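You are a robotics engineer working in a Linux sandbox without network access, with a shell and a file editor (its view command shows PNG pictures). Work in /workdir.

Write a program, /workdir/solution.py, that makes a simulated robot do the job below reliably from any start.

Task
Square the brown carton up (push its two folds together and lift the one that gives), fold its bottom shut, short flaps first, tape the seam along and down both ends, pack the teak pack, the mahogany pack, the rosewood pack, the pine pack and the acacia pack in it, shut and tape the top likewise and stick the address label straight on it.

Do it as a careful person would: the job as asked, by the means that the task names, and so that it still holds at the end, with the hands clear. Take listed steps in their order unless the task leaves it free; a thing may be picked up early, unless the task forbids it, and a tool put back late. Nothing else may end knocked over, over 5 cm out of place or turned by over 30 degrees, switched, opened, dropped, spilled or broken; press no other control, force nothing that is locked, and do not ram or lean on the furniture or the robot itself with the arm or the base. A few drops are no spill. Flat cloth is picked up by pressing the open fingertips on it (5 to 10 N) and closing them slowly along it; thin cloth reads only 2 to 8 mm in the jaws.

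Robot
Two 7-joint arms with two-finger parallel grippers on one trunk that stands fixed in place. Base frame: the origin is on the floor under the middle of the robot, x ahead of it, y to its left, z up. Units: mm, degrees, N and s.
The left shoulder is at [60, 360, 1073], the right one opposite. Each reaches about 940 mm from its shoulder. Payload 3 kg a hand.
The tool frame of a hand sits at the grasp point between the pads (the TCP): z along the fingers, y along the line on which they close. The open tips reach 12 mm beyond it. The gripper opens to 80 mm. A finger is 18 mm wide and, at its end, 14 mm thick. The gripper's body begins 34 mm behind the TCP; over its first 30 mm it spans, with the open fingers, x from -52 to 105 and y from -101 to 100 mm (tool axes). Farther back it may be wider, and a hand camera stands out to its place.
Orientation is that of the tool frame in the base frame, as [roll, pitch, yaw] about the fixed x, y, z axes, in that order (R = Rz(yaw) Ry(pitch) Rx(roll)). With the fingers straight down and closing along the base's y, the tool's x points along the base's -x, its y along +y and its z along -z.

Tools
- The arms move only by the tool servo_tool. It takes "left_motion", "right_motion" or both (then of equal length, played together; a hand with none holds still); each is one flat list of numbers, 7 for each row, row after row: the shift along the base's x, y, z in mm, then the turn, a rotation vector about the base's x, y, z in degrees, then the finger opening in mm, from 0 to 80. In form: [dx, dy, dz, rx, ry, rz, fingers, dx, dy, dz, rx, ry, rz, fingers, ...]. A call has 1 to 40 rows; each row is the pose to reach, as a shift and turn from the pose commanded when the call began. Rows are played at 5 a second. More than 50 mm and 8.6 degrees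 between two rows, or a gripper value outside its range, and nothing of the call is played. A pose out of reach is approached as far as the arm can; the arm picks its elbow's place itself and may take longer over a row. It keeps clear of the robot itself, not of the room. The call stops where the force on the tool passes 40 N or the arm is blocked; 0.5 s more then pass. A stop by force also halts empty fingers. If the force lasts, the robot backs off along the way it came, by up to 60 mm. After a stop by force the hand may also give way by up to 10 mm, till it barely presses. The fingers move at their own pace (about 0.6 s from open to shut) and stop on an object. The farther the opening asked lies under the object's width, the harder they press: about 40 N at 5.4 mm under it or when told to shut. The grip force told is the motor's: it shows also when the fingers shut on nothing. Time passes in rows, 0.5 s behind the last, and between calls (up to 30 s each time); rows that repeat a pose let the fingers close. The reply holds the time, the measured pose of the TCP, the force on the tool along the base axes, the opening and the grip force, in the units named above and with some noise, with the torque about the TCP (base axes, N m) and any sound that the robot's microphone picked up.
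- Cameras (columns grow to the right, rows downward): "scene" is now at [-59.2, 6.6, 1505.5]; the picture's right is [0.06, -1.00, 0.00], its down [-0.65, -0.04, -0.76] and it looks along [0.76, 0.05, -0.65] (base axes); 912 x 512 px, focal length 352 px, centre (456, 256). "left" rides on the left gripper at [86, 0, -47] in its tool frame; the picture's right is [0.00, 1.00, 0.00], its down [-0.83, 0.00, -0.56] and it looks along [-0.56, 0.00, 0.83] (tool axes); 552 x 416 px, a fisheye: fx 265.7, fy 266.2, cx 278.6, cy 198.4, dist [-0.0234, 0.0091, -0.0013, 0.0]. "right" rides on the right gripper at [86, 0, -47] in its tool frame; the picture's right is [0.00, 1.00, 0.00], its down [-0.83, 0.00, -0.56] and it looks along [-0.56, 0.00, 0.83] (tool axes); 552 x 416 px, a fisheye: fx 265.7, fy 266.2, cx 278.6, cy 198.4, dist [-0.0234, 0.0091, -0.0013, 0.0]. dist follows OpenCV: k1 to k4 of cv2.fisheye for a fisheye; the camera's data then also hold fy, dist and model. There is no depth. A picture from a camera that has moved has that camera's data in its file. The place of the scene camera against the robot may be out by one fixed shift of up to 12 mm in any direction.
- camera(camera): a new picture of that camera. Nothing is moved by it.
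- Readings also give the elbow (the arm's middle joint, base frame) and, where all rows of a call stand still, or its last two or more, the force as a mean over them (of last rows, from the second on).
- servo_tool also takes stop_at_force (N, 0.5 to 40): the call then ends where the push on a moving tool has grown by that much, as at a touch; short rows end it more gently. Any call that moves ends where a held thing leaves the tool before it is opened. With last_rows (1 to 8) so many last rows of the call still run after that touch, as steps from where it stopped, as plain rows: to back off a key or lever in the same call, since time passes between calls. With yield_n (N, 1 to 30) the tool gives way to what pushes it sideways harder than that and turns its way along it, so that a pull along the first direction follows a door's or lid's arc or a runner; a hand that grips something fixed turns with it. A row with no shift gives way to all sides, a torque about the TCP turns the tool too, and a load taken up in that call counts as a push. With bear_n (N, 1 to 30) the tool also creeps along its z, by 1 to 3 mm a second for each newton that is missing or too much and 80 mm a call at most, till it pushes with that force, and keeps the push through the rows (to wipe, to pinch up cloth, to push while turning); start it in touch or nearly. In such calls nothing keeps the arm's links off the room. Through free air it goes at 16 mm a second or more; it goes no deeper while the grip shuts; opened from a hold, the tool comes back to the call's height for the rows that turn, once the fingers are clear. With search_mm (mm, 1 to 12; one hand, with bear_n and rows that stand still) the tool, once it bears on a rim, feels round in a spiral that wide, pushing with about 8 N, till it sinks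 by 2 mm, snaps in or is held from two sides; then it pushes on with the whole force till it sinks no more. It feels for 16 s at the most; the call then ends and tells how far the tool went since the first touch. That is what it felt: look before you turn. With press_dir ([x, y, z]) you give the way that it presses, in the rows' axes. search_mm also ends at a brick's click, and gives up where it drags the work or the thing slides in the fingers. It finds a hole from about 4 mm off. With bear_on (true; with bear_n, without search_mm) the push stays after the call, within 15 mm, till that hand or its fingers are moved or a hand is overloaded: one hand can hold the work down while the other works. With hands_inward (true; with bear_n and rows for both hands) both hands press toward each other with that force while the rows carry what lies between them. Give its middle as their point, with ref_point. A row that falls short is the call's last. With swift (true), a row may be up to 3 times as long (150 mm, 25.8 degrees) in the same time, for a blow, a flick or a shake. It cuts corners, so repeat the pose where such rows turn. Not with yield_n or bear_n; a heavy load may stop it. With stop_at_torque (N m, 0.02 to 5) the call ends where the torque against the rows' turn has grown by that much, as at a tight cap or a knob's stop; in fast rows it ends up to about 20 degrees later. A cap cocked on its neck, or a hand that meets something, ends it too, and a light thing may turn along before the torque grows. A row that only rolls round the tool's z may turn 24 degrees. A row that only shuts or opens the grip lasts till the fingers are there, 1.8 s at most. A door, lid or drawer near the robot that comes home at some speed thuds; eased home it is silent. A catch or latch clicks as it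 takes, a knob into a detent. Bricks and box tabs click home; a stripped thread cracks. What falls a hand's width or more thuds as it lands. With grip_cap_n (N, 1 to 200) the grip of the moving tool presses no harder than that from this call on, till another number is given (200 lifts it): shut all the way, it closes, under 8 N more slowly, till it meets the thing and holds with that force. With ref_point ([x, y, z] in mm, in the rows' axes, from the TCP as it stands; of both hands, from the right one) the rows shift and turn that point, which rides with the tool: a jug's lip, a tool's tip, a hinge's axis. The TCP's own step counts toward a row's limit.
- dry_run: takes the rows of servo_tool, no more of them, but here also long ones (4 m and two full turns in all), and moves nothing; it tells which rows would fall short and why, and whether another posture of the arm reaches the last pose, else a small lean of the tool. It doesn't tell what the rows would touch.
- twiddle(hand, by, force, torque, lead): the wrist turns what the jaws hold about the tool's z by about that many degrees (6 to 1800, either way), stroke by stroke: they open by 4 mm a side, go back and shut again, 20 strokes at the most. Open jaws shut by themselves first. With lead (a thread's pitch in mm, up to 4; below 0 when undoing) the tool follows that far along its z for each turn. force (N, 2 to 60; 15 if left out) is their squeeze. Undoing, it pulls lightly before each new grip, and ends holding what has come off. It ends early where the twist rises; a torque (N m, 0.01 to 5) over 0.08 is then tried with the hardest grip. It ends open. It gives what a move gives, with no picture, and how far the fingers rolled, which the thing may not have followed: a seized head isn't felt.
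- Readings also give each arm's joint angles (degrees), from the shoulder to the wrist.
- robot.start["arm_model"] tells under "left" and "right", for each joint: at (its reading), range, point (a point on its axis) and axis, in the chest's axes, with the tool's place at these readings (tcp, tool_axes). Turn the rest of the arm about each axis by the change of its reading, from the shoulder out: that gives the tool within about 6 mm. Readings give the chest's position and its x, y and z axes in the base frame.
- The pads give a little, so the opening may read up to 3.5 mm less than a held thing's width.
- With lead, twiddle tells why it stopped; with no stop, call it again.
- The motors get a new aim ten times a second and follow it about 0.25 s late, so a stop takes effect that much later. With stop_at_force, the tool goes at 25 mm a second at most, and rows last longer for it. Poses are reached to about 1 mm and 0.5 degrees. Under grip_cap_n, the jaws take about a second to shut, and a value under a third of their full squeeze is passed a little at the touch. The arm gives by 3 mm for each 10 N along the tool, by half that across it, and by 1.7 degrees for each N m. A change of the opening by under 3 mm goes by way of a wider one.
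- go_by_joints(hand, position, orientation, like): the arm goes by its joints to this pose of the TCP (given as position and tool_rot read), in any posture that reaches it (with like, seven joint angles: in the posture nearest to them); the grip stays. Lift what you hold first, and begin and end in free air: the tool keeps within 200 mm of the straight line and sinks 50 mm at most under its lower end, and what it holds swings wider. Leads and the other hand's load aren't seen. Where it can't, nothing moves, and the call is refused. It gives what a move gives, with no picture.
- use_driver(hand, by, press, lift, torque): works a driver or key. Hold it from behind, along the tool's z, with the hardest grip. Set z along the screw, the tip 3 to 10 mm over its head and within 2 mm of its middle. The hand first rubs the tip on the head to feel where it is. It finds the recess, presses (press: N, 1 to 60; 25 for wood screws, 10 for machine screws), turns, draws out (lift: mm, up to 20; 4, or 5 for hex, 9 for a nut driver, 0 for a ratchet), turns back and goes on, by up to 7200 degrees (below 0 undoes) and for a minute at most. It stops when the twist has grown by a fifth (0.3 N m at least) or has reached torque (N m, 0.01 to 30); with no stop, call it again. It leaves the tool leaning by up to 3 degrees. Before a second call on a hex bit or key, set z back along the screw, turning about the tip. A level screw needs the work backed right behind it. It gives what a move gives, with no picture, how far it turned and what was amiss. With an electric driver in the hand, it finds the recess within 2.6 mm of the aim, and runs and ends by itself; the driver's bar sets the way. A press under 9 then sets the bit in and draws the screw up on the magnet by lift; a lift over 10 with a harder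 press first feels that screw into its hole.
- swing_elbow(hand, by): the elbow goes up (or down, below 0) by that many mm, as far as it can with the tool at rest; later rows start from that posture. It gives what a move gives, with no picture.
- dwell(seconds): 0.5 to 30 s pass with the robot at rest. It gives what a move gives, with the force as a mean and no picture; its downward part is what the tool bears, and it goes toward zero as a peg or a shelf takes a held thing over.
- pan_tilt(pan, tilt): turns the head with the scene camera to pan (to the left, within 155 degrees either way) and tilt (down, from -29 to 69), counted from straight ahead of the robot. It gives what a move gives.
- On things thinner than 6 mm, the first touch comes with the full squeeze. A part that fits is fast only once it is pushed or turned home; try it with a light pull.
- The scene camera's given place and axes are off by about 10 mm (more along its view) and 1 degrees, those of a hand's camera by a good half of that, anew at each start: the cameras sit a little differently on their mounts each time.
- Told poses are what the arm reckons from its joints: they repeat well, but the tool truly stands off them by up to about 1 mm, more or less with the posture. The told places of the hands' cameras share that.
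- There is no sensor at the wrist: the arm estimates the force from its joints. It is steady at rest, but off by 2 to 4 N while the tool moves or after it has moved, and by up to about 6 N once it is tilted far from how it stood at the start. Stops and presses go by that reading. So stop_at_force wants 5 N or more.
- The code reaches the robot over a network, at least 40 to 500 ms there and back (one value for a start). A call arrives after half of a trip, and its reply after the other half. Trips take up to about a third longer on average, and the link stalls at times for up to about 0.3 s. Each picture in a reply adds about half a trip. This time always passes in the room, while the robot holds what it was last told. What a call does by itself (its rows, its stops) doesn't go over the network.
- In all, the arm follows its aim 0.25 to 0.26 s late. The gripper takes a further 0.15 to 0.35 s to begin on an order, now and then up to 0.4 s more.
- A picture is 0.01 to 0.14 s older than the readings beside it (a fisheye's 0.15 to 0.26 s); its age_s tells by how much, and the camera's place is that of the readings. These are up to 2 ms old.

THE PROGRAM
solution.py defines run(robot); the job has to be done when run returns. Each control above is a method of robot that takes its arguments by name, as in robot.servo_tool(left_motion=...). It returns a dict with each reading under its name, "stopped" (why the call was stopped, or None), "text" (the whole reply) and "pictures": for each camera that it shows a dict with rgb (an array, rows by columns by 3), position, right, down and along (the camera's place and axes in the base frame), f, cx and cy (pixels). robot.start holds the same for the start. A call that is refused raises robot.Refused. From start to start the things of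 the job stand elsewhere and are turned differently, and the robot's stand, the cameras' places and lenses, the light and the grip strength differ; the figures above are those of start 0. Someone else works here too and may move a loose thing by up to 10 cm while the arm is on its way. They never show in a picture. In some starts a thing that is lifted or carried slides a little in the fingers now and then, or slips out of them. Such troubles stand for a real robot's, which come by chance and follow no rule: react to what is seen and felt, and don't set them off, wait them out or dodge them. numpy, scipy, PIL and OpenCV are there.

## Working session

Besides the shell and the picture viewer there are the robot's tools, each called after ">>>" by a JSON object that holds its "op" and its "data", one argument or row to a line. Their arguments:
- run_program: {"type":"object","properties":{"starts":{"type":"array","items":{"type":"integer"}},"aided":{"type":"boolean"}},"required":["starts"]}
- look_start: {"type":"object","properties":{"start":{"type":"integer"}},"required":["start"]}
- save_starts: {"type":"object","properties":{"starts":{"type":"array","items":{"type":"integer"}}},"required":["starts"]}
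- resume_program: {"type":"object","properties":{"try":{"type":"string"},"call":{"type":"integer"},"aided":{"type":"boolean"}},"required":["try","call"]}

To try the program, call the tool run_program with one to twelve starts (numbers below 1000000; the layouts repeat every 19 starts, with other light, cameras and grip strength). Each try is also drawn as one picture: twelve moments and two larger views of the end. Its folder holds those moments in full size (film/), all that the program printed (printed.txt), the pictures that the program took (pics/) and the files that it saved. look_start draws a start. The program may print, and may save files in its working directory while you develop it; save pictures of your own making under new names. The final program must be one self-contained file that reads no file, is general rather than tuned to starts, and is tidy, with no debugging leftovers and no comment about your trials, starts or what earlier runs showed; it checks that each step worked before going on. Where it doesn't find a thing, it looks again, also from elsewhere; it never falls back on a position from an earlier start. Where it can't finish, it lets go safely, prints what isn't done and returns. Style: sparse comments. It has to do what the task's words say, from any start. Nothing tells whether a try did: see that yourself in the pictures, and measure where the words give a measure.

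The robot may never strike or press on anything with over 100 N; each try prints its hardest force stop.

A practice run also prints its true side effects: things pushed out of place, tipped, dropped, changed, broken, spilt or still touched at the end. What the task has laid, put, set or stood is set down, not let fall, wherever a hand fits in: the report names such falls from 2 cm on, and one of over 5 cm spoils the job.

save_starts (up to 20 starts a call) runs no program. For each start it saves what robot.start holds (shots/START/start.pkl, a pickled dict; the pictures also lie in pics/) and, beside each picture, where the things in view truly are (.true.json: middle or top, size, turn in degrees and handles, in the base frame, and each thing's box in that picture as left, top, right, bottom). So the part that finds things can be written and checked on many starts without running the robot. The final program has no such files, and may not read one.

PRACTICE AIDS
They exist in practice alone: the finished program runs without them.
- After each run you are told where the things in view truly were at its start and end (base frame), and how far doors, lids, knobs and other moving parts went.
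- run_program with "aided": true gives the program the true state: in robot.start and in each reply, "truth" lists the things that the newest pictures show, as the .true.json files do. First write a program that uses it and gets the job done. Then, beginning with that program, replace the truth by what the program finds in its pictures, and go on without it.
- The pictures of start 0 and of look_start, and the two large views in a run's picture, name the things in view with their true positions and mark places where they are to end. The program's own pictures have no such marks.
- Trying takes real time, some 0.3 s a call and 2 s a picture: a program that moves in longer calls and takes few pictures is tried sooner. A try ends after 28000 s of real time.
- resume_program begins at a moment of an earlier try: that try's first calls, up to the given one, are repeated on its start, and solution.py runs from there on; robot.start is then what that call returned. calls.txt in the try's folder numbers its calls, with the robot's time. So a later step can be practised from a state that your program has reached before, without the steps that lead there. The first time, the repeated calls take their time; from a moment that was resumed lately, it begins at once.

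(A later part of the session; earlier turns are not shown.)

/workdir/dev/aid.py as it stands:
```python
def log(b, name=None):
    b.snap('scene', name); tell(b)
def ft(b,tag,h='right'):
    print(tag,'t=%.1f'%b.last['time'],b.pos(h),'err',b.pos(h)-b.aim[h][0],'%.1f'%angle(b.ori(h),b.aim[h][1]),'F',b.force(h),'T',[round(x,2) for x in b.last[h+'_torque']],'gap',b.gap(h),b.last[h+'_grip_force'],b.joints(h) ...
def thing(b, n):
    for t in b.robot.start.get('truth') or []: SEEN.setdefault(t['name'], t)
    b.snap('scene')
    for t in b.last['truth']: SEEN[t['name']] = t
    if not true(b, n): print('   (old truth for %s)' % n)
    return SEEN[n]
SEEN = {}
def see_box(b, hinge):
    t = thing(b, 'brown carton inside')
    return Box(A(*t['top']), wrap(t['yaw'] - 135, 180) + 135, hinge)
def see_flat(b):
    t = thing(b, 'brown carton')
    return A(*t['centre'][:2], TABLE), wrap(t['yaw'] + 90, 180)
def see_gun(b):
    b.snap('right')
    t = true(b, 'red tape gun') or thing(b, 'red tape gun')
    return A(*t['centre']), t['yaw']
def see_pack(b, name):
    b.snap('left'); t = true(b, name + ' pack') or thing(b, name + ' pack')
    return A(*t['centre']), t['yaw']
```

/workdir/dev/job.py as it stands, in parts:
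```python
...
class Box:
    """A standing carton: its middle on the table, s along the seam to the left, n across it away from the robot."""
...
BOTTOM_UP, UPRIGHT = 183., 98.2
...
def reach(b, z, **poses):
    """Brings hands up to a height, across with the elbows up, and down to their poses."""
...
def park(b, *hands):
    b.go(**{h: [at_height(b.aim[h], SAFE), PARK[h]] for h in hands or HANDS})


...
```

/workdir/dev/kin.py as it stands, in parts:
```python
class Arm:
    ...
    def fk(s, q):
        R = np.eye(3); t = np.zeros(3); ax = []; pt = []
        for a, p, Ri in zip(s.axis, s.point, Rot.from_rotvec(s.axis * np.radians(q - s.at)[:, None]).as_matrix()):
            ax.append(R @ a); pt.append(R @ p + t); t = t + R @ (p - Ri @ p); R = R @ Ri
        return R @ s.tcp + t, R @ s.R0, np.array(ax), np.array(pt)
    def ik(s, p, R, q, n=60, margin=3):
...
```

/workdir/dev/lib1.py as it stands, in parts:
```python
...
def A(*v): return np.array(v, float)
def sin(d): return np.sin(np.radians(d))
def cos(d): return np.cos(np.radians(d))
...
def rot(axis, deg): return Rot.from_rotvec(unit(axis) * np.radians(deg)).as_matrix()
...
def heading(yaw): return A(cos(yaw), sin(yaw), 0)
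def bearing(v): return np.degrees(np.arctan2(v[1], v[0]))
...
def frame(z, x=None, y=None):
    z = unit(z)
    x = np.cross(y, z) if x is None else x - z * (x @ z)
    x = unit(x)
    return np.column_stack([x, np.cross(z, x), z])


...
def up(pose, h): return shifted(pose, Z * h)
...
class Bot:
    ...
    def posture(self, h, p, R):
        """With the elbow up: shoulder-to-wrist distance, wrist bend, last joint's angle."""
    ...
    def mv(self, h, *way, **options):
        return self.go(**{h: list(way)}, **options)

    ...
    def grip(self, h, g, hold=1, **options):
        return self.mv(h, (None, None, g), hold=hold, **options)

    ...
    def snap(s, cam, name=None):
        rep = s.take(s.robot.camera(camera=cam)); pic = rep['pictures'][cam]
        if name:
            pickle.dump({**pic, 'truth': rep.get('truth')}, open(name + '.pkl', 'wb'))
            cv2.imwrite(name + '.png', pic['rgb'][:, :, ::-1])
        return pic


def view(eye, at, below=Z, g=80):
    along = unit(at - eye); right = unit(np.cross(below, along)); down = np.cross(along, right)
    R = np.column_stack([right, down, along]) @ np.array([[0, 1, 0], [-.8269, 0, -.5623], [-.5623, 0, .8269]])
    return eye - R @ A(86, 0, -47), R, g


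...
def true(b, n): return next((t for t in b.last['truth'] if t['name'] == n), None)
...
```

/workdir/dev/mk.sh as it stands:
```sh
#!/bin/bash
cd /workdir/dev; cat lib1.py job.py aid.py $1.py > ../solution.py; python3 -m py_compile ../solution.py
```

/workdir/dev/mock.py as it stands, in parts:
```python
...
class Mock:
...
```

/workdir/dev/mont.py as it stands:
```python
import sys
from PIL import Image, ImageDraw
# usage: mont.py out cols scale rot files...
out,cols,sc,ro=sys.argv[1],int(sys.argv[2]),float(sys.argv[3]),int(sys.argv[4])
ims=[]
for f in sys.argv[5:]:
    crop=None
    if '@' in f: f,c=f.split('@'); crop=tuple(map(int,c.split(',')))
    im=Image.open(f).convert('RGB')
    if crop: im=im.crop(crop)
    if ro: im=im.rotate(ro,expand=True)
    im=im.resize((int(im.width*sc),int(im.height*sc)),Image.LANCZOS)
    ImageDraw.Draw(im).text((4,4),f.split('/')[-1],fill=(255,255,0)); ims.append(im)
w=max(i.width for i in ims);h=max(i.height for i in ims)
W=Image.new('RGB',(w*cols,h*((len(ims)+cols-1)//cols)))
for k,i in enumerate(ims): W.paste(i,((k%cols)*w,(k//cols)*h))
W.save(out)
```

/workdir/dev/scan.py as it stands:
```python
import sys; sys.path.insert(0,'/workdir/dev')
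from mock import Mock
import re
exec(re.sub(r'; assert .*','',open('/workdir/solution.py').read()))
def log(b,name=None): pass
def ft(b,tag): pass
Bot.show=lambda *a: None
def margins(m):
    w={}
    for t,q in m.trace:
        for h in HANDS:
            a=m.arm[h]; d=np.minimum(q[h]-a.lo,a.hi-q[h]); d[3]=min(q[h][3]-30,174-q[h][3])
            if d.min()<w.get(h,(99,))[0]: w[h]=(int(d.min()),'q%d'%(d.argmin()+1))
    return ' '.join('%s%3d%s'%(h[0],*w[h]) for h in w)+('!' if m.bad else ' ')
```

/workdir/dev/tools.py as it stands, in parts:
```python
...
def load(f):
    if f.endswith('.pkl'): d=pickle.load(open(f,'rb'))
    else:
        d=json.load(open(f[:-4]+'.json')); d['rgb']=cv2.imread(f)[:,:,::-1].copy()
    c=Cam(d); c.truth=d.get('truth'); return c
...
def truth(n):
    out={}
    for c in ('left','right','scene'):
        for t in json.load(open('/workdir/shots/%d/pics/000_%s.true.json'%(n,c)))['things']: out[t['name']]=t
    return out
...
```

>>> {"op": "resume_program", "data": {
  "try": "047_start6",
  "call": 346,
  "aided": true
}}

```text
start 6: the program ran to its end; ended at 679 s after 41 calls; force stops 0; side effects: none; picture: runs/049_start6/film.png
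truly, at the start (base frame, mm): brown carton middle [730.0, 15.0, 742.0], turned -90.0 degrees; teak pack middle [581.0, 299.0, 754.0], turned 86.0 degrees; brown carton inside top [685.0, 15.0, 828.0], turned -90.0 degrees; mahogany pack middle [701.0, 301.0, 754.0], turned -25.0 degrees; rosewood pack middle [857.0, 191.0, 754.0], turned 138.0 degrees; pine pack middle [723.0, 445.0, 754.0], turned -167.0 degrees; acacia pack middle [824.0, 328.0, 754.0], turned 15.0 degrees; address label middle [725.0, -515.0, 815.0], turned -90.0 degrees; brown carton back bottom flap middle [636.0, -155.0, 752.0], turned to 0.0 degrees (shut 90.0, open 0.0); brown carton right bottom flap middle [640.0, -190.0, 745.0], turned to -0.0 degrees (shut 90.0, open 0.0); brown carton back wall middle [730.0, -155.0, 752.0], turned to 178.0 degrees (shut 90.0, open 0.0); brown carton front bottom flap middle [636.0, 15.0, 742.0], turned to 0.0 degrees (shut 90.0, open 0.0); brown carton left bottom flap middle [640.0, 50.0, 749.0], turned to 0.0 degrees (shut 90.0, open 0.0); brown carton back top flap middle [824.0, -155.0, 752.0], turned to 0.0 degrees (shut 90.0, open 0.0); brown carton left wall middle [730.0, 50.0, 749.0], turned to 2.0 degrees (shut 90.0, open 0.0); red tape gun middle [744.0, -363.0, 769.0], turned 5.0 degrees
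truly, at the end (base frame, mm): brown carton middle [677.0, 40.0, 793.0], turned 0.0 degrees; teak pack middle [581.0, 300.0, 754.0], turned 86.0 degrees; brown carton inside top [677.0, -47.0, 748.0], turned 0.0 degrees; mahogany pack middle [701.0, 301.0, 754.0], turned -25.0 degrees; rosewood pack middle [857.0, 191.0, 754.0], turned 138.0 degrees; pine pack middle [723.0, 445.0, 754.0], turned -167.0 degrees; acacia pack middle [824.0, 328.0, 754.0], turned 15.0 degrees; address label middle [725.0, -515.0, 815.0], turned -90.0 degrees; brown carton back top flap middle [677.0, -102.0, 872.0], turned to 47.8 degrees (shut 90.0, open 0.0); brown carton front top flap middle [677.0, 8.0, 872.0], turned to 47.7 degrees (shut 90.0, open 0.0); brown carton left top flap middle [598.0, -47.0, 841.0], turned to 87.1 degrees (shut 90.0, open 0.0); brown carton right top flap middle [755.0, -47.0, 841.0], turned to 87.1 degrees (shut 90.0, open 0.0); brown carton back wall middle [677.0, -134.0, 792.0], turned to 90.1 degrees (shut 90.0, open 0.0); brown carton left wall middle [555.0, -47.0, 792.0], turned to 89.9 degrees (shut 90.0, open 0.0); brown carton right wall middle [799.0, -47.0, 792.0], turned to 89.9 degrees (shut 90.0, open 0.0); brown carton back bottom flap middle [677.0, -91.0, 742.0], turned to 90.0 degrees (shut 90.0, open 0.0)
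truly, parts that move: brown carton back bottom flap turns from 90 (shut) to 0 (open) degrees: 0 at the start, 0 to 90 on the way, 90 at the end; brown carton right bottom flap turns from 90 (shut) to 0 (open) degrees: -0 at the start, -0 to 89.7 on the way, 89.7 at the end; brown carton back wall turns from 90 (shut) to 0 (open) degrees: 178 at the start, 90.1 to 178 on the way, 90.1 at the end; brown carton front bottom flap turns from 90 (shut) to 0 (open) degrees: 0 at the start, 0 to 90 on the way, 90 at the end; brown carton left bottom flap turns from 90 (shut) to 0 (open) degrees: 0 at the start, 0 to 89.7 on the way, 89.7 at the end; brown carton back top flap turns from 90 (shut) to 0 (open) degrees: 0 at the start, 0 to 90.3 on the way, 47.8 at the end; brown carton left wall turns from 90 (shut) to 0 (open) degrees: 2 at the start, 2 to 89.9 on the way, 89.9 at the end; brown carton right top flap turns from 90 (shut) to 0 (open) degrees: -1.5 at the start, -1.5 to 138.5 on the way, 87.1 at the end
{1: 126.9, -1: 130.8} {1: 132.0, -1: 132.0}
{1: 133.2, -1: 136.1} {1: 138.96, -1: 136.62}
{1: 136.0, -1: 137.5} {1: 142.14000000000001, -1: 138.06}
{1: 137.6, -1: 137.7} {1: 143.64000000000001, -1: 138.66}
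{1: 137.7, -1: 137.7} {1: 144.18, -1: 139.14000000000001}
{1: 138.4, -1: 138.3} {1: 144.66000000000003, -1: 139.62000000000003}
{1: 138.4, -1: 138.4} {1: 144.72000000000003, -1: 139.74000000000004}
    T: C [590.0, -43.0, 792.0] yaw 90.0 tilt 90; back B 90.0; in [677.0, -44.0, 748.0] 90.0; left B 89.7; left T 138.4; left wall 89.4; right B 89.7; right T 138.5
    T: C [590.0, -44.0, 792.0] yaw 90.0 tilt 90; back T 1.0; front T 0.5; in [677.0, -45.0, 748.0] 90.0; left T 84.2; left wall 89.4; right B 89.7; right T 84.2
pinch t=658.4
    l [589.3 -45.7 908.2] err [-0.7  0.3  0. ] 0.2 F [ 0.  -0.4  0.1] gap 3.2 20.5 [ 20  32  19  99 -13  50 -45] [580.  74. -53.]
    T: C [675.0, 39.0, 792.0] yaw 0.0 tilt 90; back T 1.0; front B 89.9; in [676.0, -48.0, 748.0] 0.0; left T 84.0; left wall 89.4; right T 84.1
[676. -48. 740.] 180.0
long ready t=669.8
    l [676.1  72.8 910.2] err [0.1 0.3 0.1] 0.3 F [ 0.6  0.1 -1.1] gap 59.8 0.2 [ -9  35  34 106  17  36 -86] [558.  62. -85.]
    r [ 676.5 -167.9  909.2] err [ 0.5  0.6 -0.9] 0.0 F [ 2.4  0.  -1.1] gap 60.0 0.0 [   6   27    7  109   39   45 -106] [537.  65. -94.]
long 45 t=672.8
    l [677.2   9.2 896.7] err [1.2 3.  1.4] 0.1 F [0.9 7.2 1.3] gap 59.8 0.1 [ -2  40  32 100  14  34 -80] [580.  60. -80.]
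    r [ 676.8 -105.2  895.6] err [ 0.8 -3.   0.3] 0.2 F [ 3.4 -6.6  0.2] gap 60.0 0.3 [  10   31    9  106   38   41 -101] [549.  62. -89.]
    T: C [677.0, 39.0, 793.0] yaw 0.0 tilt 90; back B 89.9; back T 44.3; front B 89.9; front T 43.9; in [677.0, -47.0, 748.0] 0.0; left T 86.8; left wall 89.9; right T 86.9
long 90 t=676.5
    l [676.9 -11.9 859.7] err [0.9 1.1 5.4] 0.3 F [-1.5  6.5  8.7] gap 59.5 0.0 [  2  45  30  97  13  31 -79] [590.  57. -80.]
    r [677.3 -84.6 859.5] err [ 1.3 -1.6  5.2] 0.2 F [ 1.4 -4.6  8.6] gap 60.0 0.5 [  11   36   10  104   39   37 -102] [557.  58. -89.]
    T: C [677.0, 40.0, 792.0] yaw 0.0 tilt 90; back B 90.0; back T 90.3; front B 90.0; front T 90.3; in [677.0, -47.0, 748.0] 0.0; left T 90.0; right B 89.7; right T 90.0
    T: C [677.0, 40.0, 793.0] yaw 0.0 tilt 90; back B 90.0; back T 47.8; front T 47.7; in [677.0, -47.0, 748.0] 0.0; left T 87.1; left wall 89.9; right T 87.1
```

```bash
cd /workdir/dev
python3 - <<'EOF'
from tools import *
for n in (0,6):
    T=truth(n)
    for k,t in T.items():
        if 'label' in k or 'gun' in k or 'goal' in k or 'feeder' in k or 'teak' in k: print(n,t)
print(json.load(open('/workdir/shots/0/pics/000_scene.true.json')).keys())
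EOF
ls ../runs/0{01,02,03,04}*/ | head -60
```

```text
0 {'name': 'teak pack', 'centre': [670.0, 475.0, 754.0], 'size': [96.0, 46.0, 28.0], 'yaw': -128.0, 'tilt': 0, 'foot_top_z': [740.0, 768.0], 'box': [304, 270, 336, 299]}
0 {'name': 'address label', 'centre': [842.0, -448.0, 815.0], 'size': [76.0, 114.0, 0.0], 'yaw': -98.0, 'tilt': 0, 'foot_top_z': [814.0, 816.0], 'box': [614, 251, 637, 254]}
6 {'name': 'teak pack', 'centre': [581.0, 299.0, 754.0], 'size': [96.0, 46.0, 28.0], 'yaw': 86.0, 'tilt': 0, 'foot_top_z': [740.0, 768.0], 'box': [314, 278, 357, 300]}
6 {'name': 'address label', 'centre': [725.0, -515.0, 815.0], 'size': [76.0, 114.0, 0.0], 'yaw': -90.0, 'tilt': 0, 'foot_top_z': [814.0, 816.0], 'box': [618, 214, 660, 242]}
6 {'name': 'red tape gun', 'centre': [744.0, -363.0, 769.0], 'size': [307.0, 125.0, 58.0], 'yaw': 5.0, 'tilt': 0, 'foot_top_z': [740.0, 798.0], 'handles': [[652.0, -388.0, 769.0]], 'box': [551, 197, 609, 279]}
dict_keys(['time_s', 'things'])
../runs/002_start6/:
pics

../runs/003_start6/:
calls.txt
film
film.png
pics
printed.txt
s0.pkl
s0.png
solution.py
v0.pkl
v0.png
v1.pkl
v1.png
v2.pkl
v2.png
v3.pkl
v3.png
v4.pkl
v4.png
v5.pkl
v5.png
v6.pkl
v6.png
v7.pkl
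v7.png
v8.pkl
v8.png

../runs/004_start6/:
calls.txt
film
film.png
pics
printed.txt
solution.py
v0.pkl
v0.png
v1.pkl
v1.png
v10.pkl
v10.png
v11.pkl
v11.png
v2.pkl
v2.png
v3.pkl
v3.png
v4.pkl
v4.png
v5.pkl
v5.png
v6.pkl
v6.png
v7.pkl
v7.png
v8.pkl
v8.pngls: cannot access '../runs/001*/': No such file or directory
```

```bash
cd /workdir/dev; cat > f5.py <<'EOF'
def lab(b,tag,cam='left'):
    b.snap(cam,tag); t=true(b,'address label'); print('  ',tag,t and (t['centre'],t['yaw'],t['tilt'],t['foot_top_z'],t['size']))
def pinch(tip,u,pitch,g):
    R=frame(u*cos(pitch)-Z*sin(pitch),x=np.cross(Z,u))
    return tip-R[:,2]*12,R,g
def run(robot):
    b=Bot(robot)
    park(b)
    t=thing(b,'address label'); c=A(*t['centre']); u=heading(t['yaw']+90); v=np.cross(Z,u); print(c,u)
    for k,e in enumerate((c+Z*170-u*20, c+Z*60-u*170)):
        P=view(e,c,-Z if k else u); print(A(*b.posture('right',*P[:2])))
        reach(b,1000,right=P); b.snap('right','lab%d'%k)
    tip=c-u*40
    for s in (1,-1): print(A(*b.posture('right',tip,frame(u*cos(35)-Z*sin(35),x=s*v))))
    reach(b,950,right=pinch(tip-u*40,u,35,30)); b.snap('right','lab2')
    b.mv('right',pinch(tip,u,35,30),step=10,hold=1); ft(b,'at'); b.snap('right','lab3')
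    b.grip('right',0,hold=3); ft(b,'shut'); lab(b,'lab4','right')
    b.mv('right',pinch(tip-u*10+Z*10,u,35,0),step=4,hold=1); ft(b,'pull'); lab(b,'lab5','right')
    b.mv('right',pinch(tip-u*15+Z*40,u,35,0),step=4,hold=1); ft(b,'pull'); lab(b,'lab6','right')
    b.mv('right',pinch(tip-u*20+Z*100,u,35,0),step=8,hold=1); ft(b,'pull'); lab(b,'lab7','right')
    o,yaw=see_flat(b); print(o,yaw)
    P=view(A(700,130,930),A(700,-100,870),-Z); print(A(*b.posture('left',*P[:2])))
    reach(b,1000,left=P)
    b.mv('right',pinch(A(650,-300,950),X,35,0),pinch(A(650,-100,900),X,35,0),hold=2); ft(b,'show'); lab(b,'lab8')
    b.mv('right',pinch(A(650,-100,900),X,65,0),hold=2); lab(b,'lab9')
    b.mv('right',pinch(A(650,-100,900),X,90,0),hold=2); lab(b,'lab10')
    b.grip('right',30,hold=4); lab(b,'lab11')
EOF
./mk.sh f5
```

```text
(no output)
```

>>> {"op": "run_program", "data": {
  "starts": [6],
  "aided": true
}}

```text
start 6: the program crashed; ended at 6 s after 3 calls; force stops 0; side effects: none; picture: runs/050_start6/film.png
truly, at the start (base frame, mm): brown carton middle [730.0, 15.0, 742.0], turned -90.0 degrees; teak pack middle [581.0, 299.0, 754.0], turned 86.0 degrees; brown carton inside top [685.0, 15.0, 828.0], turned -90.0 degrees; mahogany pack middle [701.0, 301.0, 754.0], turned -25.0 degrees; rosewood pack middle [857.0, 191.0, 754.0], turned 138.0 degrees; pine pack middle [723.0, 445.0, 754.0], turned -167.0 degrees; acacia pack middle [824.0, 328.0, 754.0], turned 15.0 degrees; address label middle [725.0, -515.0, 815.0], turned -90.0 degrees; brown carton back bottom flap middle [636.0, -155.0, 752.0], turned to 0.0 degrees (shut 90.0, open 0.0); brown carton right bottom flap middle [640.0, -190.0, 745.0], turned to -0.0 degrees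 (shut 90.0, open 0.0); brown carton back wall middle [730.0, -155.0, 752.0], turned to 178.0 degrees (shut 90.0, open 0.0); brown carton front bottom flap middle [636.0, 15.0, 742.0], turned to 0.0 degrees (shut 90.0, open 0.0); brown carton left bottom flap middle [640.0, 50.0, 749.0], turned to 0.0 degrees (shut 90.0, open 0.0); brown carton back top flap middle [824.0, -155.0, 752.0], turned to 0.0 degrees (shut 90.0, open 0.0); brown carton left wall middle [730.0, 50.0, 749.0], turned to 2.0 degrees (shut 90.0, open 0.0); red tape gun middle [744.0, -363.0, 769.0], turned 5.0 degrees
truly, at the end (base frame, mm): brown carton middle [730.0, 15.0, 742.0], turned -90.0 degrees; teak pack middle [581.0, 299.0, 754.0], turned 86.0 degrees; brown carton inside top [685.0, 15.0, 828.0], turned -90.0 degrees; mahogany pack middle [701.0, 301.0, 754.0], turned -25.0 degrees; rosewood pack middle [857.0, 191.0, 754.0], turned 138.0 degrees; pine pack middle [723.0, 445.0, 754.0], turned -167.0 degrees; acacia pack middle [824.0, 328.0, 754.0], turned 15.0 degrees; address label middle [725.0, -515.0, 815.0], turned -90.0 degrees; label feeder middle [751.0, -515.0, 777.0], turned -90.0 degrees; red tape gun middle [744.0, -363.0, 769.0], turned 5.0 degrees; brown carton right wall middle [730.0, -190.0, 745.0], turned to 2.0 degrees (shut 90.0, open 0.0); brown carton right top flap middle [820.0, -190.0, 745.0], turned to -0.0 degrees (shut 90.0, open 0.0); brown carton right bottom flap middle [640.0, -190.0, 745.0], turned to -0.0 degrees (shut 90.0, open 0.0); brown carton back wall middle [730.0, -155.0, 752.0], turned to 178.0 degrees (shut 90.0, open 0.0); brown carton back top flap middle [824.0, -155.0, 752.0], turned to 0.0 degrees (shut 90.0, open 0.0); brown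 carton back bottom flap middle [636.0, -155.0, 752.0], turned to 0.0 degrees (shut 90.0, open 0.0)
truly, parts that move: brown carton back bottom flap turns from 90 (shut) to 0 (open) degrees: 0 at the start, 0 to 0 on the way, 0 at the end; brown carton right bottom flap turns from 90 (shut) to 0 (open) degrees: -0 at the start, -0 to -0 on the way, -0 at the end; brown carton back wall turns from 90 (shut) to 0 (open) degrees: 178 at the start, 178 to 178 on the way, 178 at the end; brown carton front bottom flap turns from 90 (shut) to 0 (open) degrees: 0 at the start, 0 to 0 on the way, 0 at the end; brown carton left bottom flap turns from 90 (shut) to 0 (open) degrees: 0 at the start, 0 to 0 on the way, 0 at the end; brown carton back top flap turns from 90 (shut) to 0 (open) degrees: 0 at the start, 0 to 0 on the way, 0 at the end; brown carton left wall turns from 90 (shut) to 0 (open) degrees: 2 at the start, 2 to 2 on the way, 2 at the end; brown carton right wall turns from 90 (shut) to 0 (open) degrees: 2 at the start, 2 to 2 on the way, 2 at the end
[ 725. -515.  815.] [1. 0. 0.]
[733.6 133.1 -13.9]
  STOP short ['right hand out of reach, approached as far as the arm can: row 8 (row 8: the arm is stretched; short by 24.0 mm and 2.0 degrees)']
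Traceback (most recent call last):
  File "solution.py", line 582, in run
    reach(b,1000,right=P); b.snap('right','lab%d'%k)
    ~~~~~^^^^^^^^^^^^^^^^
  File "solution.py", line 219, in reach
    b.go(**{h: at_height(p, z) for h, p in poses.items()})
    ~~~~^^^^^^^^^^^^^^^^^^^^^^^^^^^^^^^^^^^^^^^^^^^^^^^^^^
  File "solution.py", line 116, in go
    return self.play({h: r + r[-1:] * hold for h, r in rows.items()}, **options)
           ~~~~~~~~~^^^^^^^^^^^^^^^^^^^^^^^^^^^^^^^^^^^^^^^^^^^^^^^^^^^^^^^^^^^^
  File "solution.py", line 135, in play
    raise Trouble(why)
<run_path>.Trouble: short
```

```bash
cd /workdir/dev; sed -i 's/(c+Z\*170-u\*20, c+Z\*60-u\*170)/(c+Z*150-u*100, c+Z*50-u*170)/; s/P=view(e,c,-Z if k else u)/P=view(e,c)/; s/P=view(A(700,130,930),A(700,-100,870),-Z)/P=view(A(680,150,930),A(680,-100,870))/' f5.py; ./mk.sh f5; python3 - <<'EOF'
exec(open('/workdir/dev/scan.py').read())
import json
def thing(b,n): return {'centre':[725,-515,815],'yaw':-90}
def lab(*a): pass
def see_flat(b): return 0,0
def ft(*a): pass
Bot.snap=lambda *a:None
m=Mock(6); run(m); print(m.bad[:3],margins(m))
EOF
```

```text
[ 725. -515.  815.] [1. 0. 0.]
[584.8  75.5 -13.3]
[424.   11.1 -34.2]
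[481.5  13.6  -1.2]
[ 481.5   13.6 -181.2]
0 0
[558.5  64.1 -90.7]
[(42.7, 'right', array([ 645., -100.,  911.]), 14, 5, array([ 34.,  37.,  -5.,  90., 160., -28., -44.])), (42.9, 'right', array([ 645., -100.,  911.]), 14, 5, array([ 34.,  37.,  -5.,  90., 160., -28., -44.])), (43.1, 'right', array([ 645., -100.,  911.]), 14, 5, array([ 34.,  37.,  -5.,  90., 160., -28., -44.]))] l 26q4 r  0q5!
```

```bash
cd /workdir/dev; python3 - <<'EOF'
s=open('f5.py').read()
s=s.replace("b.mv('right',pinch(A(650,-300,950),X,35,0),pinch(A(650,-100,900),X,35,0),hold=2)","b.mv('right',pinch(tip-u*20+Z*150,u,60,0),pinch(A(650,-300,950),X,60,0),pinch(A(650,-100,900),X,60,0),hold=2)")
s=s.replace("X,65,0)","X,75,0)")
open('f5.py','w').write(s)
EOF
./mk.sh f5; python3 - <<'EOF'
exec(open('/workdir/dev/scan.py').read())
import json
def thing(b,n): return {'centre':[725,-515,815],'yaw':-90}
def lab(*a): pass
def see_flat(b): return 0,0
def ft(*a): pass
Bot.snap=lambda *a:None
m=Mock(6); run(m); print(m.bad[:3],margins(m))
EOF
```

```text
[ 725. -515.  815.] [1. 0. 0.]
[584.8  75.5 -13.3]
[424.   11.1 -34.2]
[481.5  13.6  -1.2]
[ 481.5   13.6 -181.2]
0 0
[558.5  64.1 -90.7]
[] l 26q4 r  1q7 
```

>>> {"op": "run_program", "data": {
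  "starts": [6],
  "aided": true
}}

```text
start 6: the program crashed; ended at 42 s after 35 calls; force stops 0; side effects: sample label is still touched; picture: runs/051_start6/film.png
truly, at the start (base frame, mm): brown carton middle [730.0, 15.0, 742.0], turned -90.0 degrees; teak pack middle [581.0, 299.0, 754.0], turned 86.0 degrees; brown carton inside top [685.0, 15.0, 828.0], turned -90.0 degrees; mahogany pack middle [701.0, 301.0, 754.0], turned -25.0 degrees; rosewood pack middle [857.0, 191.0, 754.0], turned 138.0 degrees; pine pack middle [723.0, 445.0, 754.0], turned -167.0 degrees; acacia pack middle [824.0, 328.0, 754.0], turned 15.0 degrees; address label middle [725.0, -515.0, 815.0], turned -90.0 degrees; brown carton back bottom flap middle [636.0, -155.0, 752.0], turned to 0.0 degrees (shut 90.0, open 0.0); brown carton right bottom flap middle [640.0, -190.0, 745.0], turned to -0.0 degrees (shut 90.0, open 0.0); brown carton back wall middle [730.0, -155.0, 752.0], turned to 178.0 degrees (shut 90.0, open 0.0); brown carton front bottom flap middle [636.0, 15.0, 742.0], turned to 0.0 degrees (shut 90.0, open 0.0); brown carton left bottom flap middle [640.0, 50.0, 749.0], turned to 0.0 degrees (shut 90.0, open 0.0); brown carton back top flap middle [824.0, -155.0, 752.0], turned to 0.0 degrees (shut 90.0, open 0.0); brown carton left wall middle [730.0, 50.0, 749.0], turned to 2.0 degrees (shut 90.0, open 0.0); red tape gun middle [744.0, -363.0, 769.0], turned 5.0 degrees
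truly, at the end (base frame, mm): teak pack middle [581.0, 299.0, 754.0], turned 86.0 degrees; brown carton inside top [685.0, 15.0, 828.0], turned -90.0 degrees; mahogany pack middle [701.0, 301.0, 754.0], turned -25.0 degrees; rosewood pack middle [857.0, 191.0, 754.0], turned 138.0 degrees; pine pack middle [723.0, 445.0, 754.0], turned -167.0 degrees; acacia pack middle [824.0, 328.0, 754.0], turned 15.0 degrees; address label middle [666.0, -100.0, 861.0], turned -90.0 degrees; brown carton back bottom flap middle [636.0, -155.0, 752.0], turned to 0.0 degrees (shut 90.0, open 0.0); brown carton right bottom flap middle [640.0, -190.0, 745.0], turned to -0.0 degrees (shut 90.0, open 0.0); brown carton back wall middle [730.0, -155.0, 752.0], turned to 178.0 degrees (shut 90.0, open 0.0); brown carton front bottom flap middle [636.0, 15.0, 742.0], turned to 0.0 degrees (shut 90.0, open 0.0); brown carton left bottom flap middle [640.0, 50.0, 749.0], turned to 0.0 degrees (shut 90.0, open 0.0); brown carton left wall middle [730.0, 50.0, 749.0], turned to 2.0 degrees (shut 90.0, open 0.0); brown carton back top flap middle [824.0, -155.0, 752.0], turned to 0.0 degrees (shut 90.0, open 0.0); brown carton left top flap middle [820.0, 50.0, 749.0], turned to 0.0 degrees (shut 90.0, open 0.0); brown carton front top flap middle [824.0, 15.0, 742.0], turned to 0.0 degrees (shut 90.0, open 0.0)
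truly, parts that move: brown carton back bottom flap turns from 90 (shut) to 0 (open) degrees: 0 at the start, 0 to 0 on the way, 0 at the end; brown carton right bottom flap turns from 90 (shut) to 0 (open) degrees: -0 at the start, -0 to -0 on the way, -0 at the end; brown carton back wall turns from 90 (shut) to 0 (open) degrees: 178 at the start, 178 to 178 on the way, 178 at the end; brown carton front bottom flap turns from 90 (shut) to 0 (open) degrees: 0 at the start, 0 to 0 on the way, 0 at the end; brown carton left bottom flap turns from 90 (shut) to 0 (open) degrees: 0 at the start, 0 to 0 on the way, 0 at the end; brown carton back top flap turns from 90 (shut) to 0 (open) degrees: 0 at the start, 0 to 0 on the way, 0 at the end; brown carton left wall turns from 90 (shut) to 0 (open) degrees: 2 at the start, 2 to 2 on the way, 2 at the end; brown carton right wall turns from 90 (shut) to 0 (open) degrees: 2 at the start, 2 to 2 on the way, 2 at the end
[ 725. -515.  815.] [1. 0. 0.]
[584.8  75.5 -13.3]
[424.   11.1 -34.2]
[481.5  13.6  -1.2]
[ 481.5   13.6 -181.2]
at t=21.3 [ 675.1 -515.1  821.5] err [-0.1 -0.1 -0.4] 0.2 F [-1.1 -2.6 -0.1] T [0.18, 0.06, 0.32] gap 29.8 0.0 [-25  33  10 115 154  23 -80] []
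shut t=23.2 [ 676.2 -515.   828.6] err [1.  0.  6.7] 1.3 F [-1.2 -0.1 11.3] T [0.11, -0.5, 0.16] gap 3.5 21.2 [-25  33  10 116 154  24 -80] []
   lab4 ([726.0, -515.0, 823.0], -90.0, 0, [815.0, 830.0], [76.0, 114.0, 0.0])
pull t=25.0 [ 666.7 -514.8  834.3] err [1.5 0.2 2.4] 0.8 F [ 3.6 -0.9  5.6] T [0.11, -0.04, 0.19] gap 0.5 21.2 [-25  31  10 118 154  24 -79] []
   lab5 ([712.0, -515.0, 836.0], -90.0, 35, [815.0, 856.0], [76.0, 114.0, 0.0])
pull t=27.6 [ 659.8 -514.9  861.9] err [-0.4  0.1  0. ] 0.2 F [ 0.  -0.6 -1.7] T [0.21, -0.12, 0.2] gap 0.5 21.4 [-26  26  11 120 151  21 -77] []
   lab6 ([708.0, -515.0, 839.0], -90.0, 25, [815.0, 864.0], [76.0, 114.0, 0.0])
pull t=30.2 [ 654.8 -515.3  922. ] err [-0.4 -0.3  0.1] 0.2 F [ 0.3 -1.1 -2.1] T [0.19, -0.09, 0.19] gap 0.5 20.7 [-27  19  14 122 145  16 -68] []
   lab7 ([693.0, -515.0, 884.0], -90.0, 47, [844.0, 924.0], [76.0, 114.0, 0.0])
[730.  15. 740.] 0.0
[558.5  64.1 -90.7]
show t=41.2 [643.8 -99.6 910.5] err [-0.2  0.4  0.1] 0.1 F [ 1.2 -0.8 -0.9] T [0.08, -0.01, 0.22] gap 0.5 21.3 [ 30  38   4  88 145 -33 -31] []
   lab8 ([667.0, -99.0, 860.0], -90.0, 67, [809.0, 912.0], [76.0, 114.0, 0.0])
  STOP short ['right hand out of reach, approached as far as the arm can: row 1 (row 1: joint 6 at its end (1 is at the shoulder); short by 1.0 mm and 7.0 degrees)']
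Traceback (most recent call last):
  File "solution.py", line 595, in run
    b.mv('right',pinch(A(650,-100,900),X,75,0),hold=2); lab(b,'lab9')
    ~~~~^^^^^^^^^^^^^^^^^^^^^^^^^^^^^^^^^^^^^^^^^^^^^^
  File "solution.py", line 139, in mv
    return self.go(**{h: list(way)}, **options)
           ~~~~~~~^^^^^^^^^^^^^^^^^^^^^^^^^^^^^
  File "solution.py", line 116, in go
    return self.play({h: r + r[-1:] * hold for h, r in rows.items()}, **options)
           ~~~~~~~~~^^^^^^^^^^^^^^^^^^^^^^^^^^^^^^^^^^^^^^^^^^^^^^^^^^^^^^^^^^^^
  File "solution.py", line 135, in play
    raise Trouble(why)
<run_path>.Trouble: short
```

```bash
cd /workdir; python3 dev/mont.py pics/m.png 3 0.85 180 runs/051_start6/lab{0,1,2,3,4,5,6,7,8}.png
```

```text
(no output)
```

View /workdir/pics/m.png

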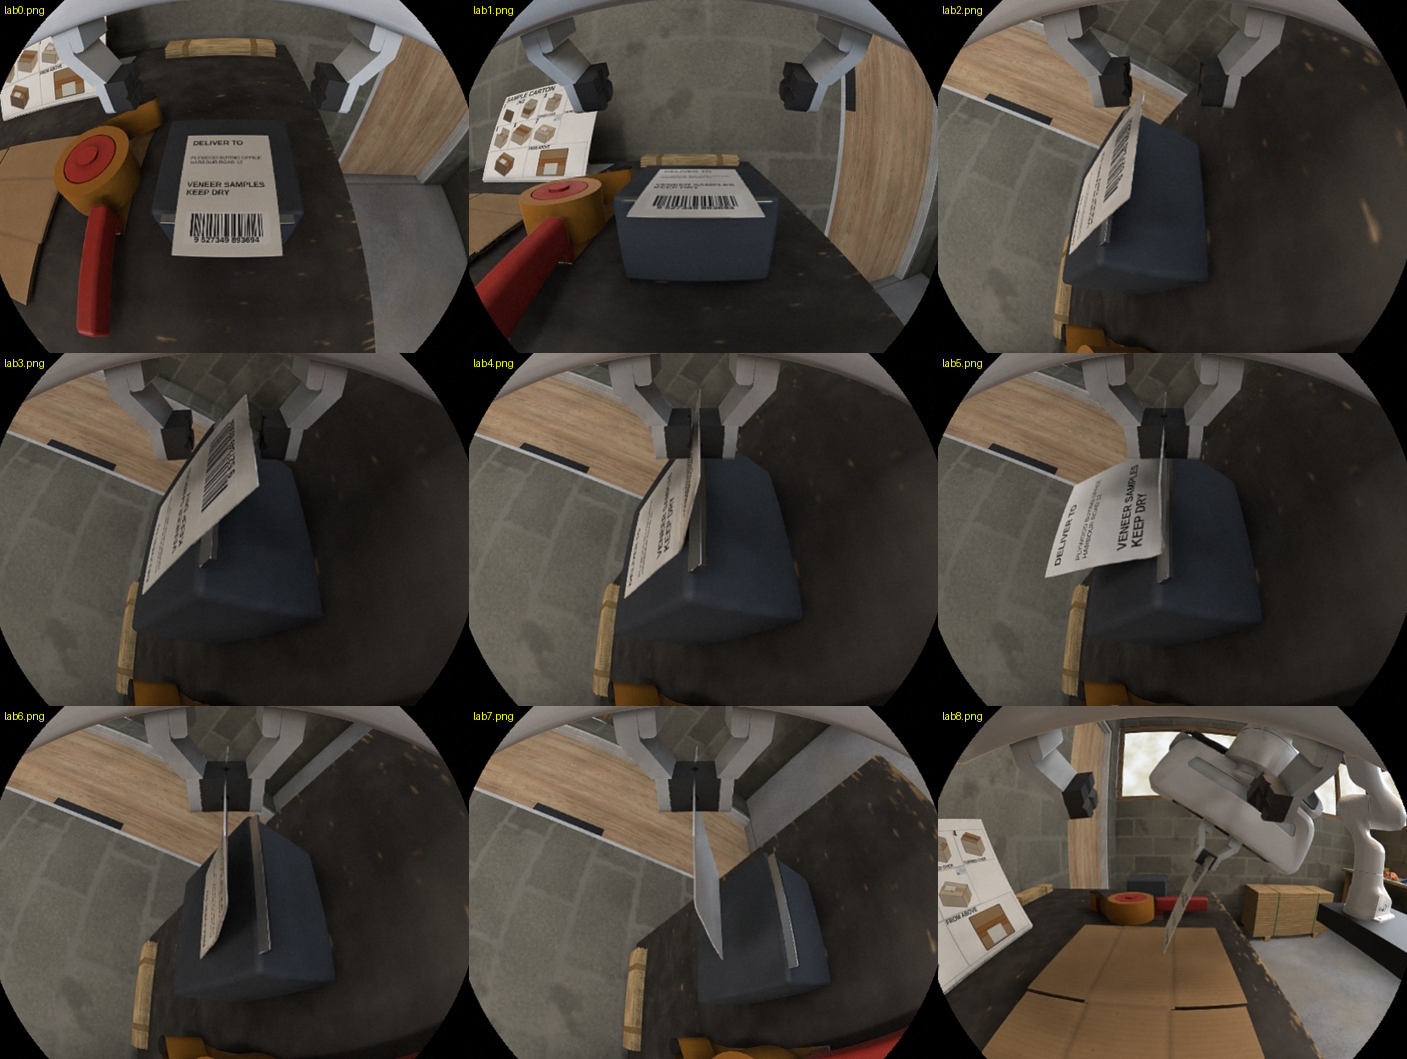

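```bash
cd /workdir/dev
python3 - <<'EOF'
exec(open('/workdir/dev/scan.py').read())
from mock import step
m=Mock(6); a=m.arm['right']
def pinch(tip,u,pitch,g,k=1):
    R=frame(u*cos(pitch)-Z*sin(pitch),x=k*np.cross(Z,u))
    return tip-R[:,2]*12,R,g
L=[(842,-448,-8),(768,-362,29),(669,-447,20),(638,-445,-11),(762,-547,-32),(725,-515,0),(803,-354,0),(691,-468,26),(661,-645,16),(725,-315,0),(661,-381,-38),(848,-537,0)]
for k in (1,-1):
  for seed in ([-35,60,60,110,90,40,-80],[-35,60,-60,110,-90,40,80],[-35,60,60,110,-90,40,80],[-35,60,-60,110,90,40,-80]):
    x,y,yaw=L[5]; u=heading(yaw); P=pinch(A(x,y,815)-u*40,u,38,0,k)
    q,e1,e2=a.ik(P[0],P[1],seed,200); print(k,seed,q.round(),round(e1),a.fk(q)[3][3].round())
EOF
```

```text
1 [-35, 60, 60, 110, 90, 40, -80] [-37.  36.  22. 112. 157.  16. -90.] 0 [ 278. -483. 1283.]
1 [-35, 60, -60, 110, -90, 40, 80] [-54.  48.  36. 128.  -8. -30.  60.] 12 [ 264. -556. 1237.]
1 [-35, 60, 60, 110, -90, 40, 80] [ -96.   96.   72.  115. -122.   30.  116.] 25 [ 107. -678. 1015.]
1 [-35, 60, -60, 110, 90, 40, -80] [ 23.  40. -37. 118. 143.  33. -44.] 0 [ 312. -307. 1275.]
-1 [-35, 60, 60, 110, 90, 40, -80] [ -62.   53.   48.  128.    9.  -30. -142.] 10 [ 251. -582. 1217.]
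-1 [-35, 60, -60, 110, -90, 40, 80] [ -76.   61.   56.  112. -159.   15.   11.] 0 [ 199. -634. 1184.]
-1 [-35, 60, 60, 110, -90, 40, 80] [ -76.   61.   56.  111. -159.   15.   11.] 0 [ 200. -633. 1185.]
-1 [-35, 60, -60, 110, 90, 40, -80] [  54.   71.  -67.  123.  148.   54. -191.] 0 [ 305. -156. 1144.]
```

```bash
cd /workdir/dev; python3 - <<'EOF'
exec(open('/workdir/dev/scan.py').read())
from mock import step
m=Mock(6); a=m.arm['right']; print(a.lo,a.hi)
def pinch(tip,u,pitch,g,k=1):
    R=frame(u*cos(pitch)-Z*sin(pitch),x=k*np.cross(Z,u))
    return tip-R[:,2]*12,R,g
rng=np.random.default_rng(0)
for (x,y,yaw) in [(725,-515,0),(661,-381,-38),(768,-362,29)]:
  for k in (1,-1):
    u=heading(yaw); P=pinch(A(x,y,815)-u*40,u,40,0,k); out=[]
    for i in range(120):
        q,e1,e2=a.ik(P[0],P[1],a.lo+(a.hi-a.lo)*rng.random(7),80)
        if e1<1 and e2<.5 and q[1]>0 and a.fk(q)[3][3][2]>980:
            out.append((a.fk(q)[3][3].round(),q.round(),int(np.minimum(q-a.lo,a.hi-q).min())))
    print((x,y,yaw),k); out.sort(key=lambda o:o[0][1]); last=None
    for o in out:
        if o[2]>12 and (last is None or abs(o[1]-last).max()>25): print('    ',*o); last=o[1]
EOF
```

```text
[-164.  -99. -164.    6. -164.  -33. -209.] [164.  99. 164. 174. 164. 179. 119.]
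(725, -515, 0) 1
     [ 189. -645. 1168.] [ -79.   65.   58.  112. -149.   17. -182.] 15
     [ 291. -436. 1291.] [-21.  34.   7. 112. 149.  17. -73.] 14
     [ 315. -231. 1232.] [ 40.  52. -54. 120. 141.  41. -26.] 23
(725, -515, 0) -1
     [ 140. -676. 1081.] [ -89.   83.   67.  117. -141.   28.  -28.] 16
     [ 191. -643. 1171.] [ -78.   64.   58.  112. -149.   16.   -1.] 14
     [ 292. -130. 1079.] [  59.   84.  -72.  124.  149.   60. -179.] 14
(661, -381, -38) 1
     [ 236. -635. 1081.] [ -72.   85.   75.  137. -145.   91. -160.] 14
     [ 271. -496. 1282.] [ -48.   41.   55.  133. -123.   60. -135.] 41
     [ 270. -381. 1322.] [ -13.   26.   18.  130. -115.   41. -125.] 43
     [ 265. -308. 1322.] [  20.   26.  -15.  129. -112.   30. -118.] 45
     [ 255. -219. 1294.] [  50.   37.  -47.  126. -110.   14. -108.] 47
     [ 244. -134. 1221.] [  66.   56.  -64.  118. -126.   -4.  -77.] 29
     [ 243. -121. 1200.] [  67.   60.  -63.  114. -147.   -7.  -51.] 16
     [ 222. -105. 1198.] [  71.   59.  -59.  140.    2.  -17. -196.] 13
     [ 219.  -89. 1162.] [ 72.  65. -52. 117. 129.  -5.  44.] 28
(661, -381, -38) -1
     [ 238. -633. 1090.] [ -71.   83.   75.  137. -144.   91.   21.] 15
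     [ 268. -539. 1251.] [ -56.   49.   62.  134. -126.   67.   40.] 37
     [ 271. -387. 1321.] [ -15.   27.   21.  130. -116.   42.   55.] 43
     [ 259. -245. 1306.] [  43.   32.  -39.  127. -110.   19.   68.] 47
     [ 244. -133. 1219.] [  66.   56.  -64.  118. -127.   -4.  105.] 14
     [ 235. -121. 1211.] [ 66.  55. -47. 137.  39. -19. -52.] 14
     [ 222. -106. 1198.] [ 71.  59. -58. 140.   3. -17. -18.] 15
     [ 231. -101. 1173.] [  69.   63.  -53.  113.  150.   -7. -160.] 14
(768, -362, 29) 1
     [ 283. -585. 1154.] [-59.  70.  68. 113.  57. -20. -36.] 13
     [ 281. -576. 1179.] [-58.  63.  60. 120.  26. -17.   0.] 16
     [ 294. -570. 1162.] [ -53.   64.   45.   93. -145.   -9. -191.] 18
     [ 285. -565. 1191.] [-54.  58.  47. 120. -17. -16.  45.] 16
     [ 301. -545. 1194.] [-51.  60.  56.  97. 127.  -7. -96.] 25
     [ 305. -489. 1246.] [-39.  46.  41. 106. 109.   6. -65.] 38
     [ 311. -412. 1275.] [-16.  37.  14. 109. 112.  20. -53.] 52
     [ 314. -301. 1270.] [ 21.  40. -27. 112. 119.  39. -40.] 45
     [ 307. -198. 1213.] [ 47.  56. -56. 115. 129.  57. -28.] 35
(768, -362, 29) -1
     [ 227. -641. 1069.] [ -72.   84.   64.  108. -110.   14.  -69.] 14
     [ 282. -578. 1173.] [ -58.   65.   62.  118.   37.  -17. -192.] 15
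     [ 294. -570. 1162.] [ -53.   63.   45.   93. -146.   -9.   -9.] 18
     [ 283. -569. 1188.] [ -55.   60.   51.  121.   -3.  -16. -150.] 16
     [ 302. -552. 1179.] [-51.  62.  55.  93. 149.  -9.  59.] 15
     [ 300. -543. 1198.] [-46.  55.  33. 114. -56. -19. -93.] 13
     [ 301. -534. 1209.] [-49.  56.  54. 101. 117.  -4.  98.] 21
     [ 281. -120. 1076.] [  61.   86.  -75.  118.  145.   77. -190.] 13<string>:26: RuntimeWarning: divide by zero encountered in scalar divide
```

```bash
cd /workdir/dev; cat >> job.py <<'EOF'


def label_grip(tip, u, pitch, skew, g=0):
    R = frame(u * cos(pitch) - Z * sin(pitch), x=np.cross(Z, u)) @ rot(Y, skew)
    return tip - R[:, 2] * 12, R, g


def take_label(b, at, yaw):
    """Pinches the label's free end; the fingers are skewed where they would line up with the forearm."""
    u, off = heading(yaw), yaw - bearing(at - b.shoulder['right'])
    skew = .8 * (min(0, -OFF - off) if off < 8 else max(0, OFF - off))
    tip = at - u * 41

    def grip(back, z, g=0, pitch=38): return label_grip(tip - u * back + Z * z, u, pitch, skew, g)

    reach(b, 950, right=grip(40, 130, 36, 90))
    b.mv('right', grip(40, 60, 36), grip(35, 1, 36))
    b.mv('right', grip(0, 1, 36), step=10, hold=1); ft(b, 'at')
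    b.mv('right', grip(0, 8, 16), grip(0, 8), hold=3); ft(b, 'shut')
    b.mv('right', grip(3, 16), grip(10, 45), grip(20, 110), step=6); ft(b, 'lift')
    b.mv('right', grip(20, 200, 0, 80))
    return skew
OFF=26


def lay_label(b, box, skew):
    u, middle = -box.s, box.top + box.n * 45

    def grip(back, z, pitch, g=0): return label_grip(middle - u * back + Z * z, u, pitch, skew, g)

    reach(b, 1010, right=grip(-14, 130, 56))
    b.mv('right', grip(-14, 95, 56), step=15, hold=1); lab(b, 'l0')
    way = [grip(13 * cos(56) * -1 + -57 + 98 * cos(t) + 13 * cos(56), 98 * sin(t), 56) for t in (64, 60)]
    hinge = [grip(-57 + 85.5 * cos(t) + 12.5 * cos(56), 85.5 * sin(t) + 12.5 * sin(56), 56) for t in range(63, -1, -7)]
    b.mv('right', *hinge[:3], step=5, hold=1); lab(b, 'l1')
    b.mv('right', *hinge[3:7], step=5, hold=1); lab(b, 'l2')
    b.mv('right', *hinge[7:], step=5, hold=1); ft(b, 'laid'); lab(b, 'l3')
    P = hinge[-1]
    b.mv('right', (P[0] + Z * 4 + u * 5.5, P[1], 14), hold=4); ft(b, 'open'); lab(b, 'l4')
    b.mv('right', (P[0] + Z * 6 - u * 2, P[1], 14), (P[0] + Z * 12 - u * 10, P[1], 14), (P[0] + Z * 25 - u * 20, P[1], 14), step=3, hold=1); ft(b, 'off'); lab(b, 'l5')
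    b.mv('right', up(b.aim['right'], 40), step=10, hold=1); lab(b, 'l6')
EOF
./mk.sh f5; python3 - <<'EOF'
exec(open('/workdir/dev/scan.py').read())
def lab(*a): pass
def ft(*a): pass
for r in (580,680,800):
  for psi in (-40,-25,-10,0,7,9,20,35):
    out=[]
    for cy in (-160,-50,150):
        m=Mock(6); b=Bot(m); park(b); m.trace.clear()
        sk=take_label(b,A(60+r,-420,815),psi-5); s1=margins(m)[-6:]; q6=min(abs(q['right'][5]) for t,q in m.trace); m.trace.clear()
        lay_label(b,Box(A(675,cy,0),180,UPRIGHT),sk); out.append(margins(m)[-6:]+'%3d'%min(q['right'][5] for t,q in m.trace))
    print(r,psi,round(sk),s1,round(q6),out)
EOF
```

```text
580 -40 0   1q7  14 ['  0q7  -6', '  0q7  38', '  0q1! 41']
580 -25 -2   0q7  13 ['  0q7  -5', '  0q7   5', '  0q7  36']
580 -10 -14   1q7  19 ['  0q7   8', '  0q7  23', '  0q7! 42']
580 0 -22   2q7  21 ['  0q7  19', '  0q7  37', '  0q7! 43']
580 7 -27   2q7  22 ['  0q7  27', '  0q7  39', '  0q7! 42']
580 9 13  29q4  18 ['  0q7 -16', '  0q7 -10', '  0q7  12']
580 20 4  28q4  14 ['  0q7 -10', '  0q7  -1', '  0q7  24']
580 35 0  30q4  20 ['  0q7  -6', '  0q7   3', '  0q7  26']
680 -40 0   0q7  19 ['  0q7  -6', '  0q7  14', '  2q7  32']
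680 -25 -1   0q7  17 ['  0q7  -6', '  0q7   4', '  0q7  38']
680 -10 -13   0q7  23 ['  0q7   7', '  0q7  22', '  0q7! 44']
680 0 -21   3q7  23 ['  0q7  18', '  0q7  36', '  0q7! 45']
680 7 -26   5q7  24 ['  0q7  26', '  0q7  41', '  0q7! 45']
680 9 14  31q4  12 ['  4q7 -16', '  0q7 -10', '  0q7  10']
680 20 5  31q4  3 ['  0q7 -11', '  0q7  -1', '  0q7  26']
680 35 0  32q4  11 ['  0q7  -6', '  0q7   3', '  0q7  28']
800 -40 0   0q7  22 ['  0q7  -6', '  0q7  14', '  1q7  32']
800 -25 0   0q7  23 ['  0q7  -6', '  0q7   4', '  0q7  39']
800 -10 -12   6q7  26 ['  0q7   6', '  0q7  21', '  0q7! 48']
800 0 -20  10q7  25 ['  0q7  17', '  0q7  35', '  0q7! 51']
800 7 -26  13q7  24 ['  0q7  25', '  0q7  43', '  0q7! 51']
800 9 14  13q6  0 [' 15q6 -17', '  0q7 -11', '  0q7   9']
800 20 5  18q6  1 ['  0q7 -11', '  0q7  -2', '  0q7  25']
800 35 0  33q6  0 ['  0q7  -6', '  0q7   3', '  0q7  31']
```

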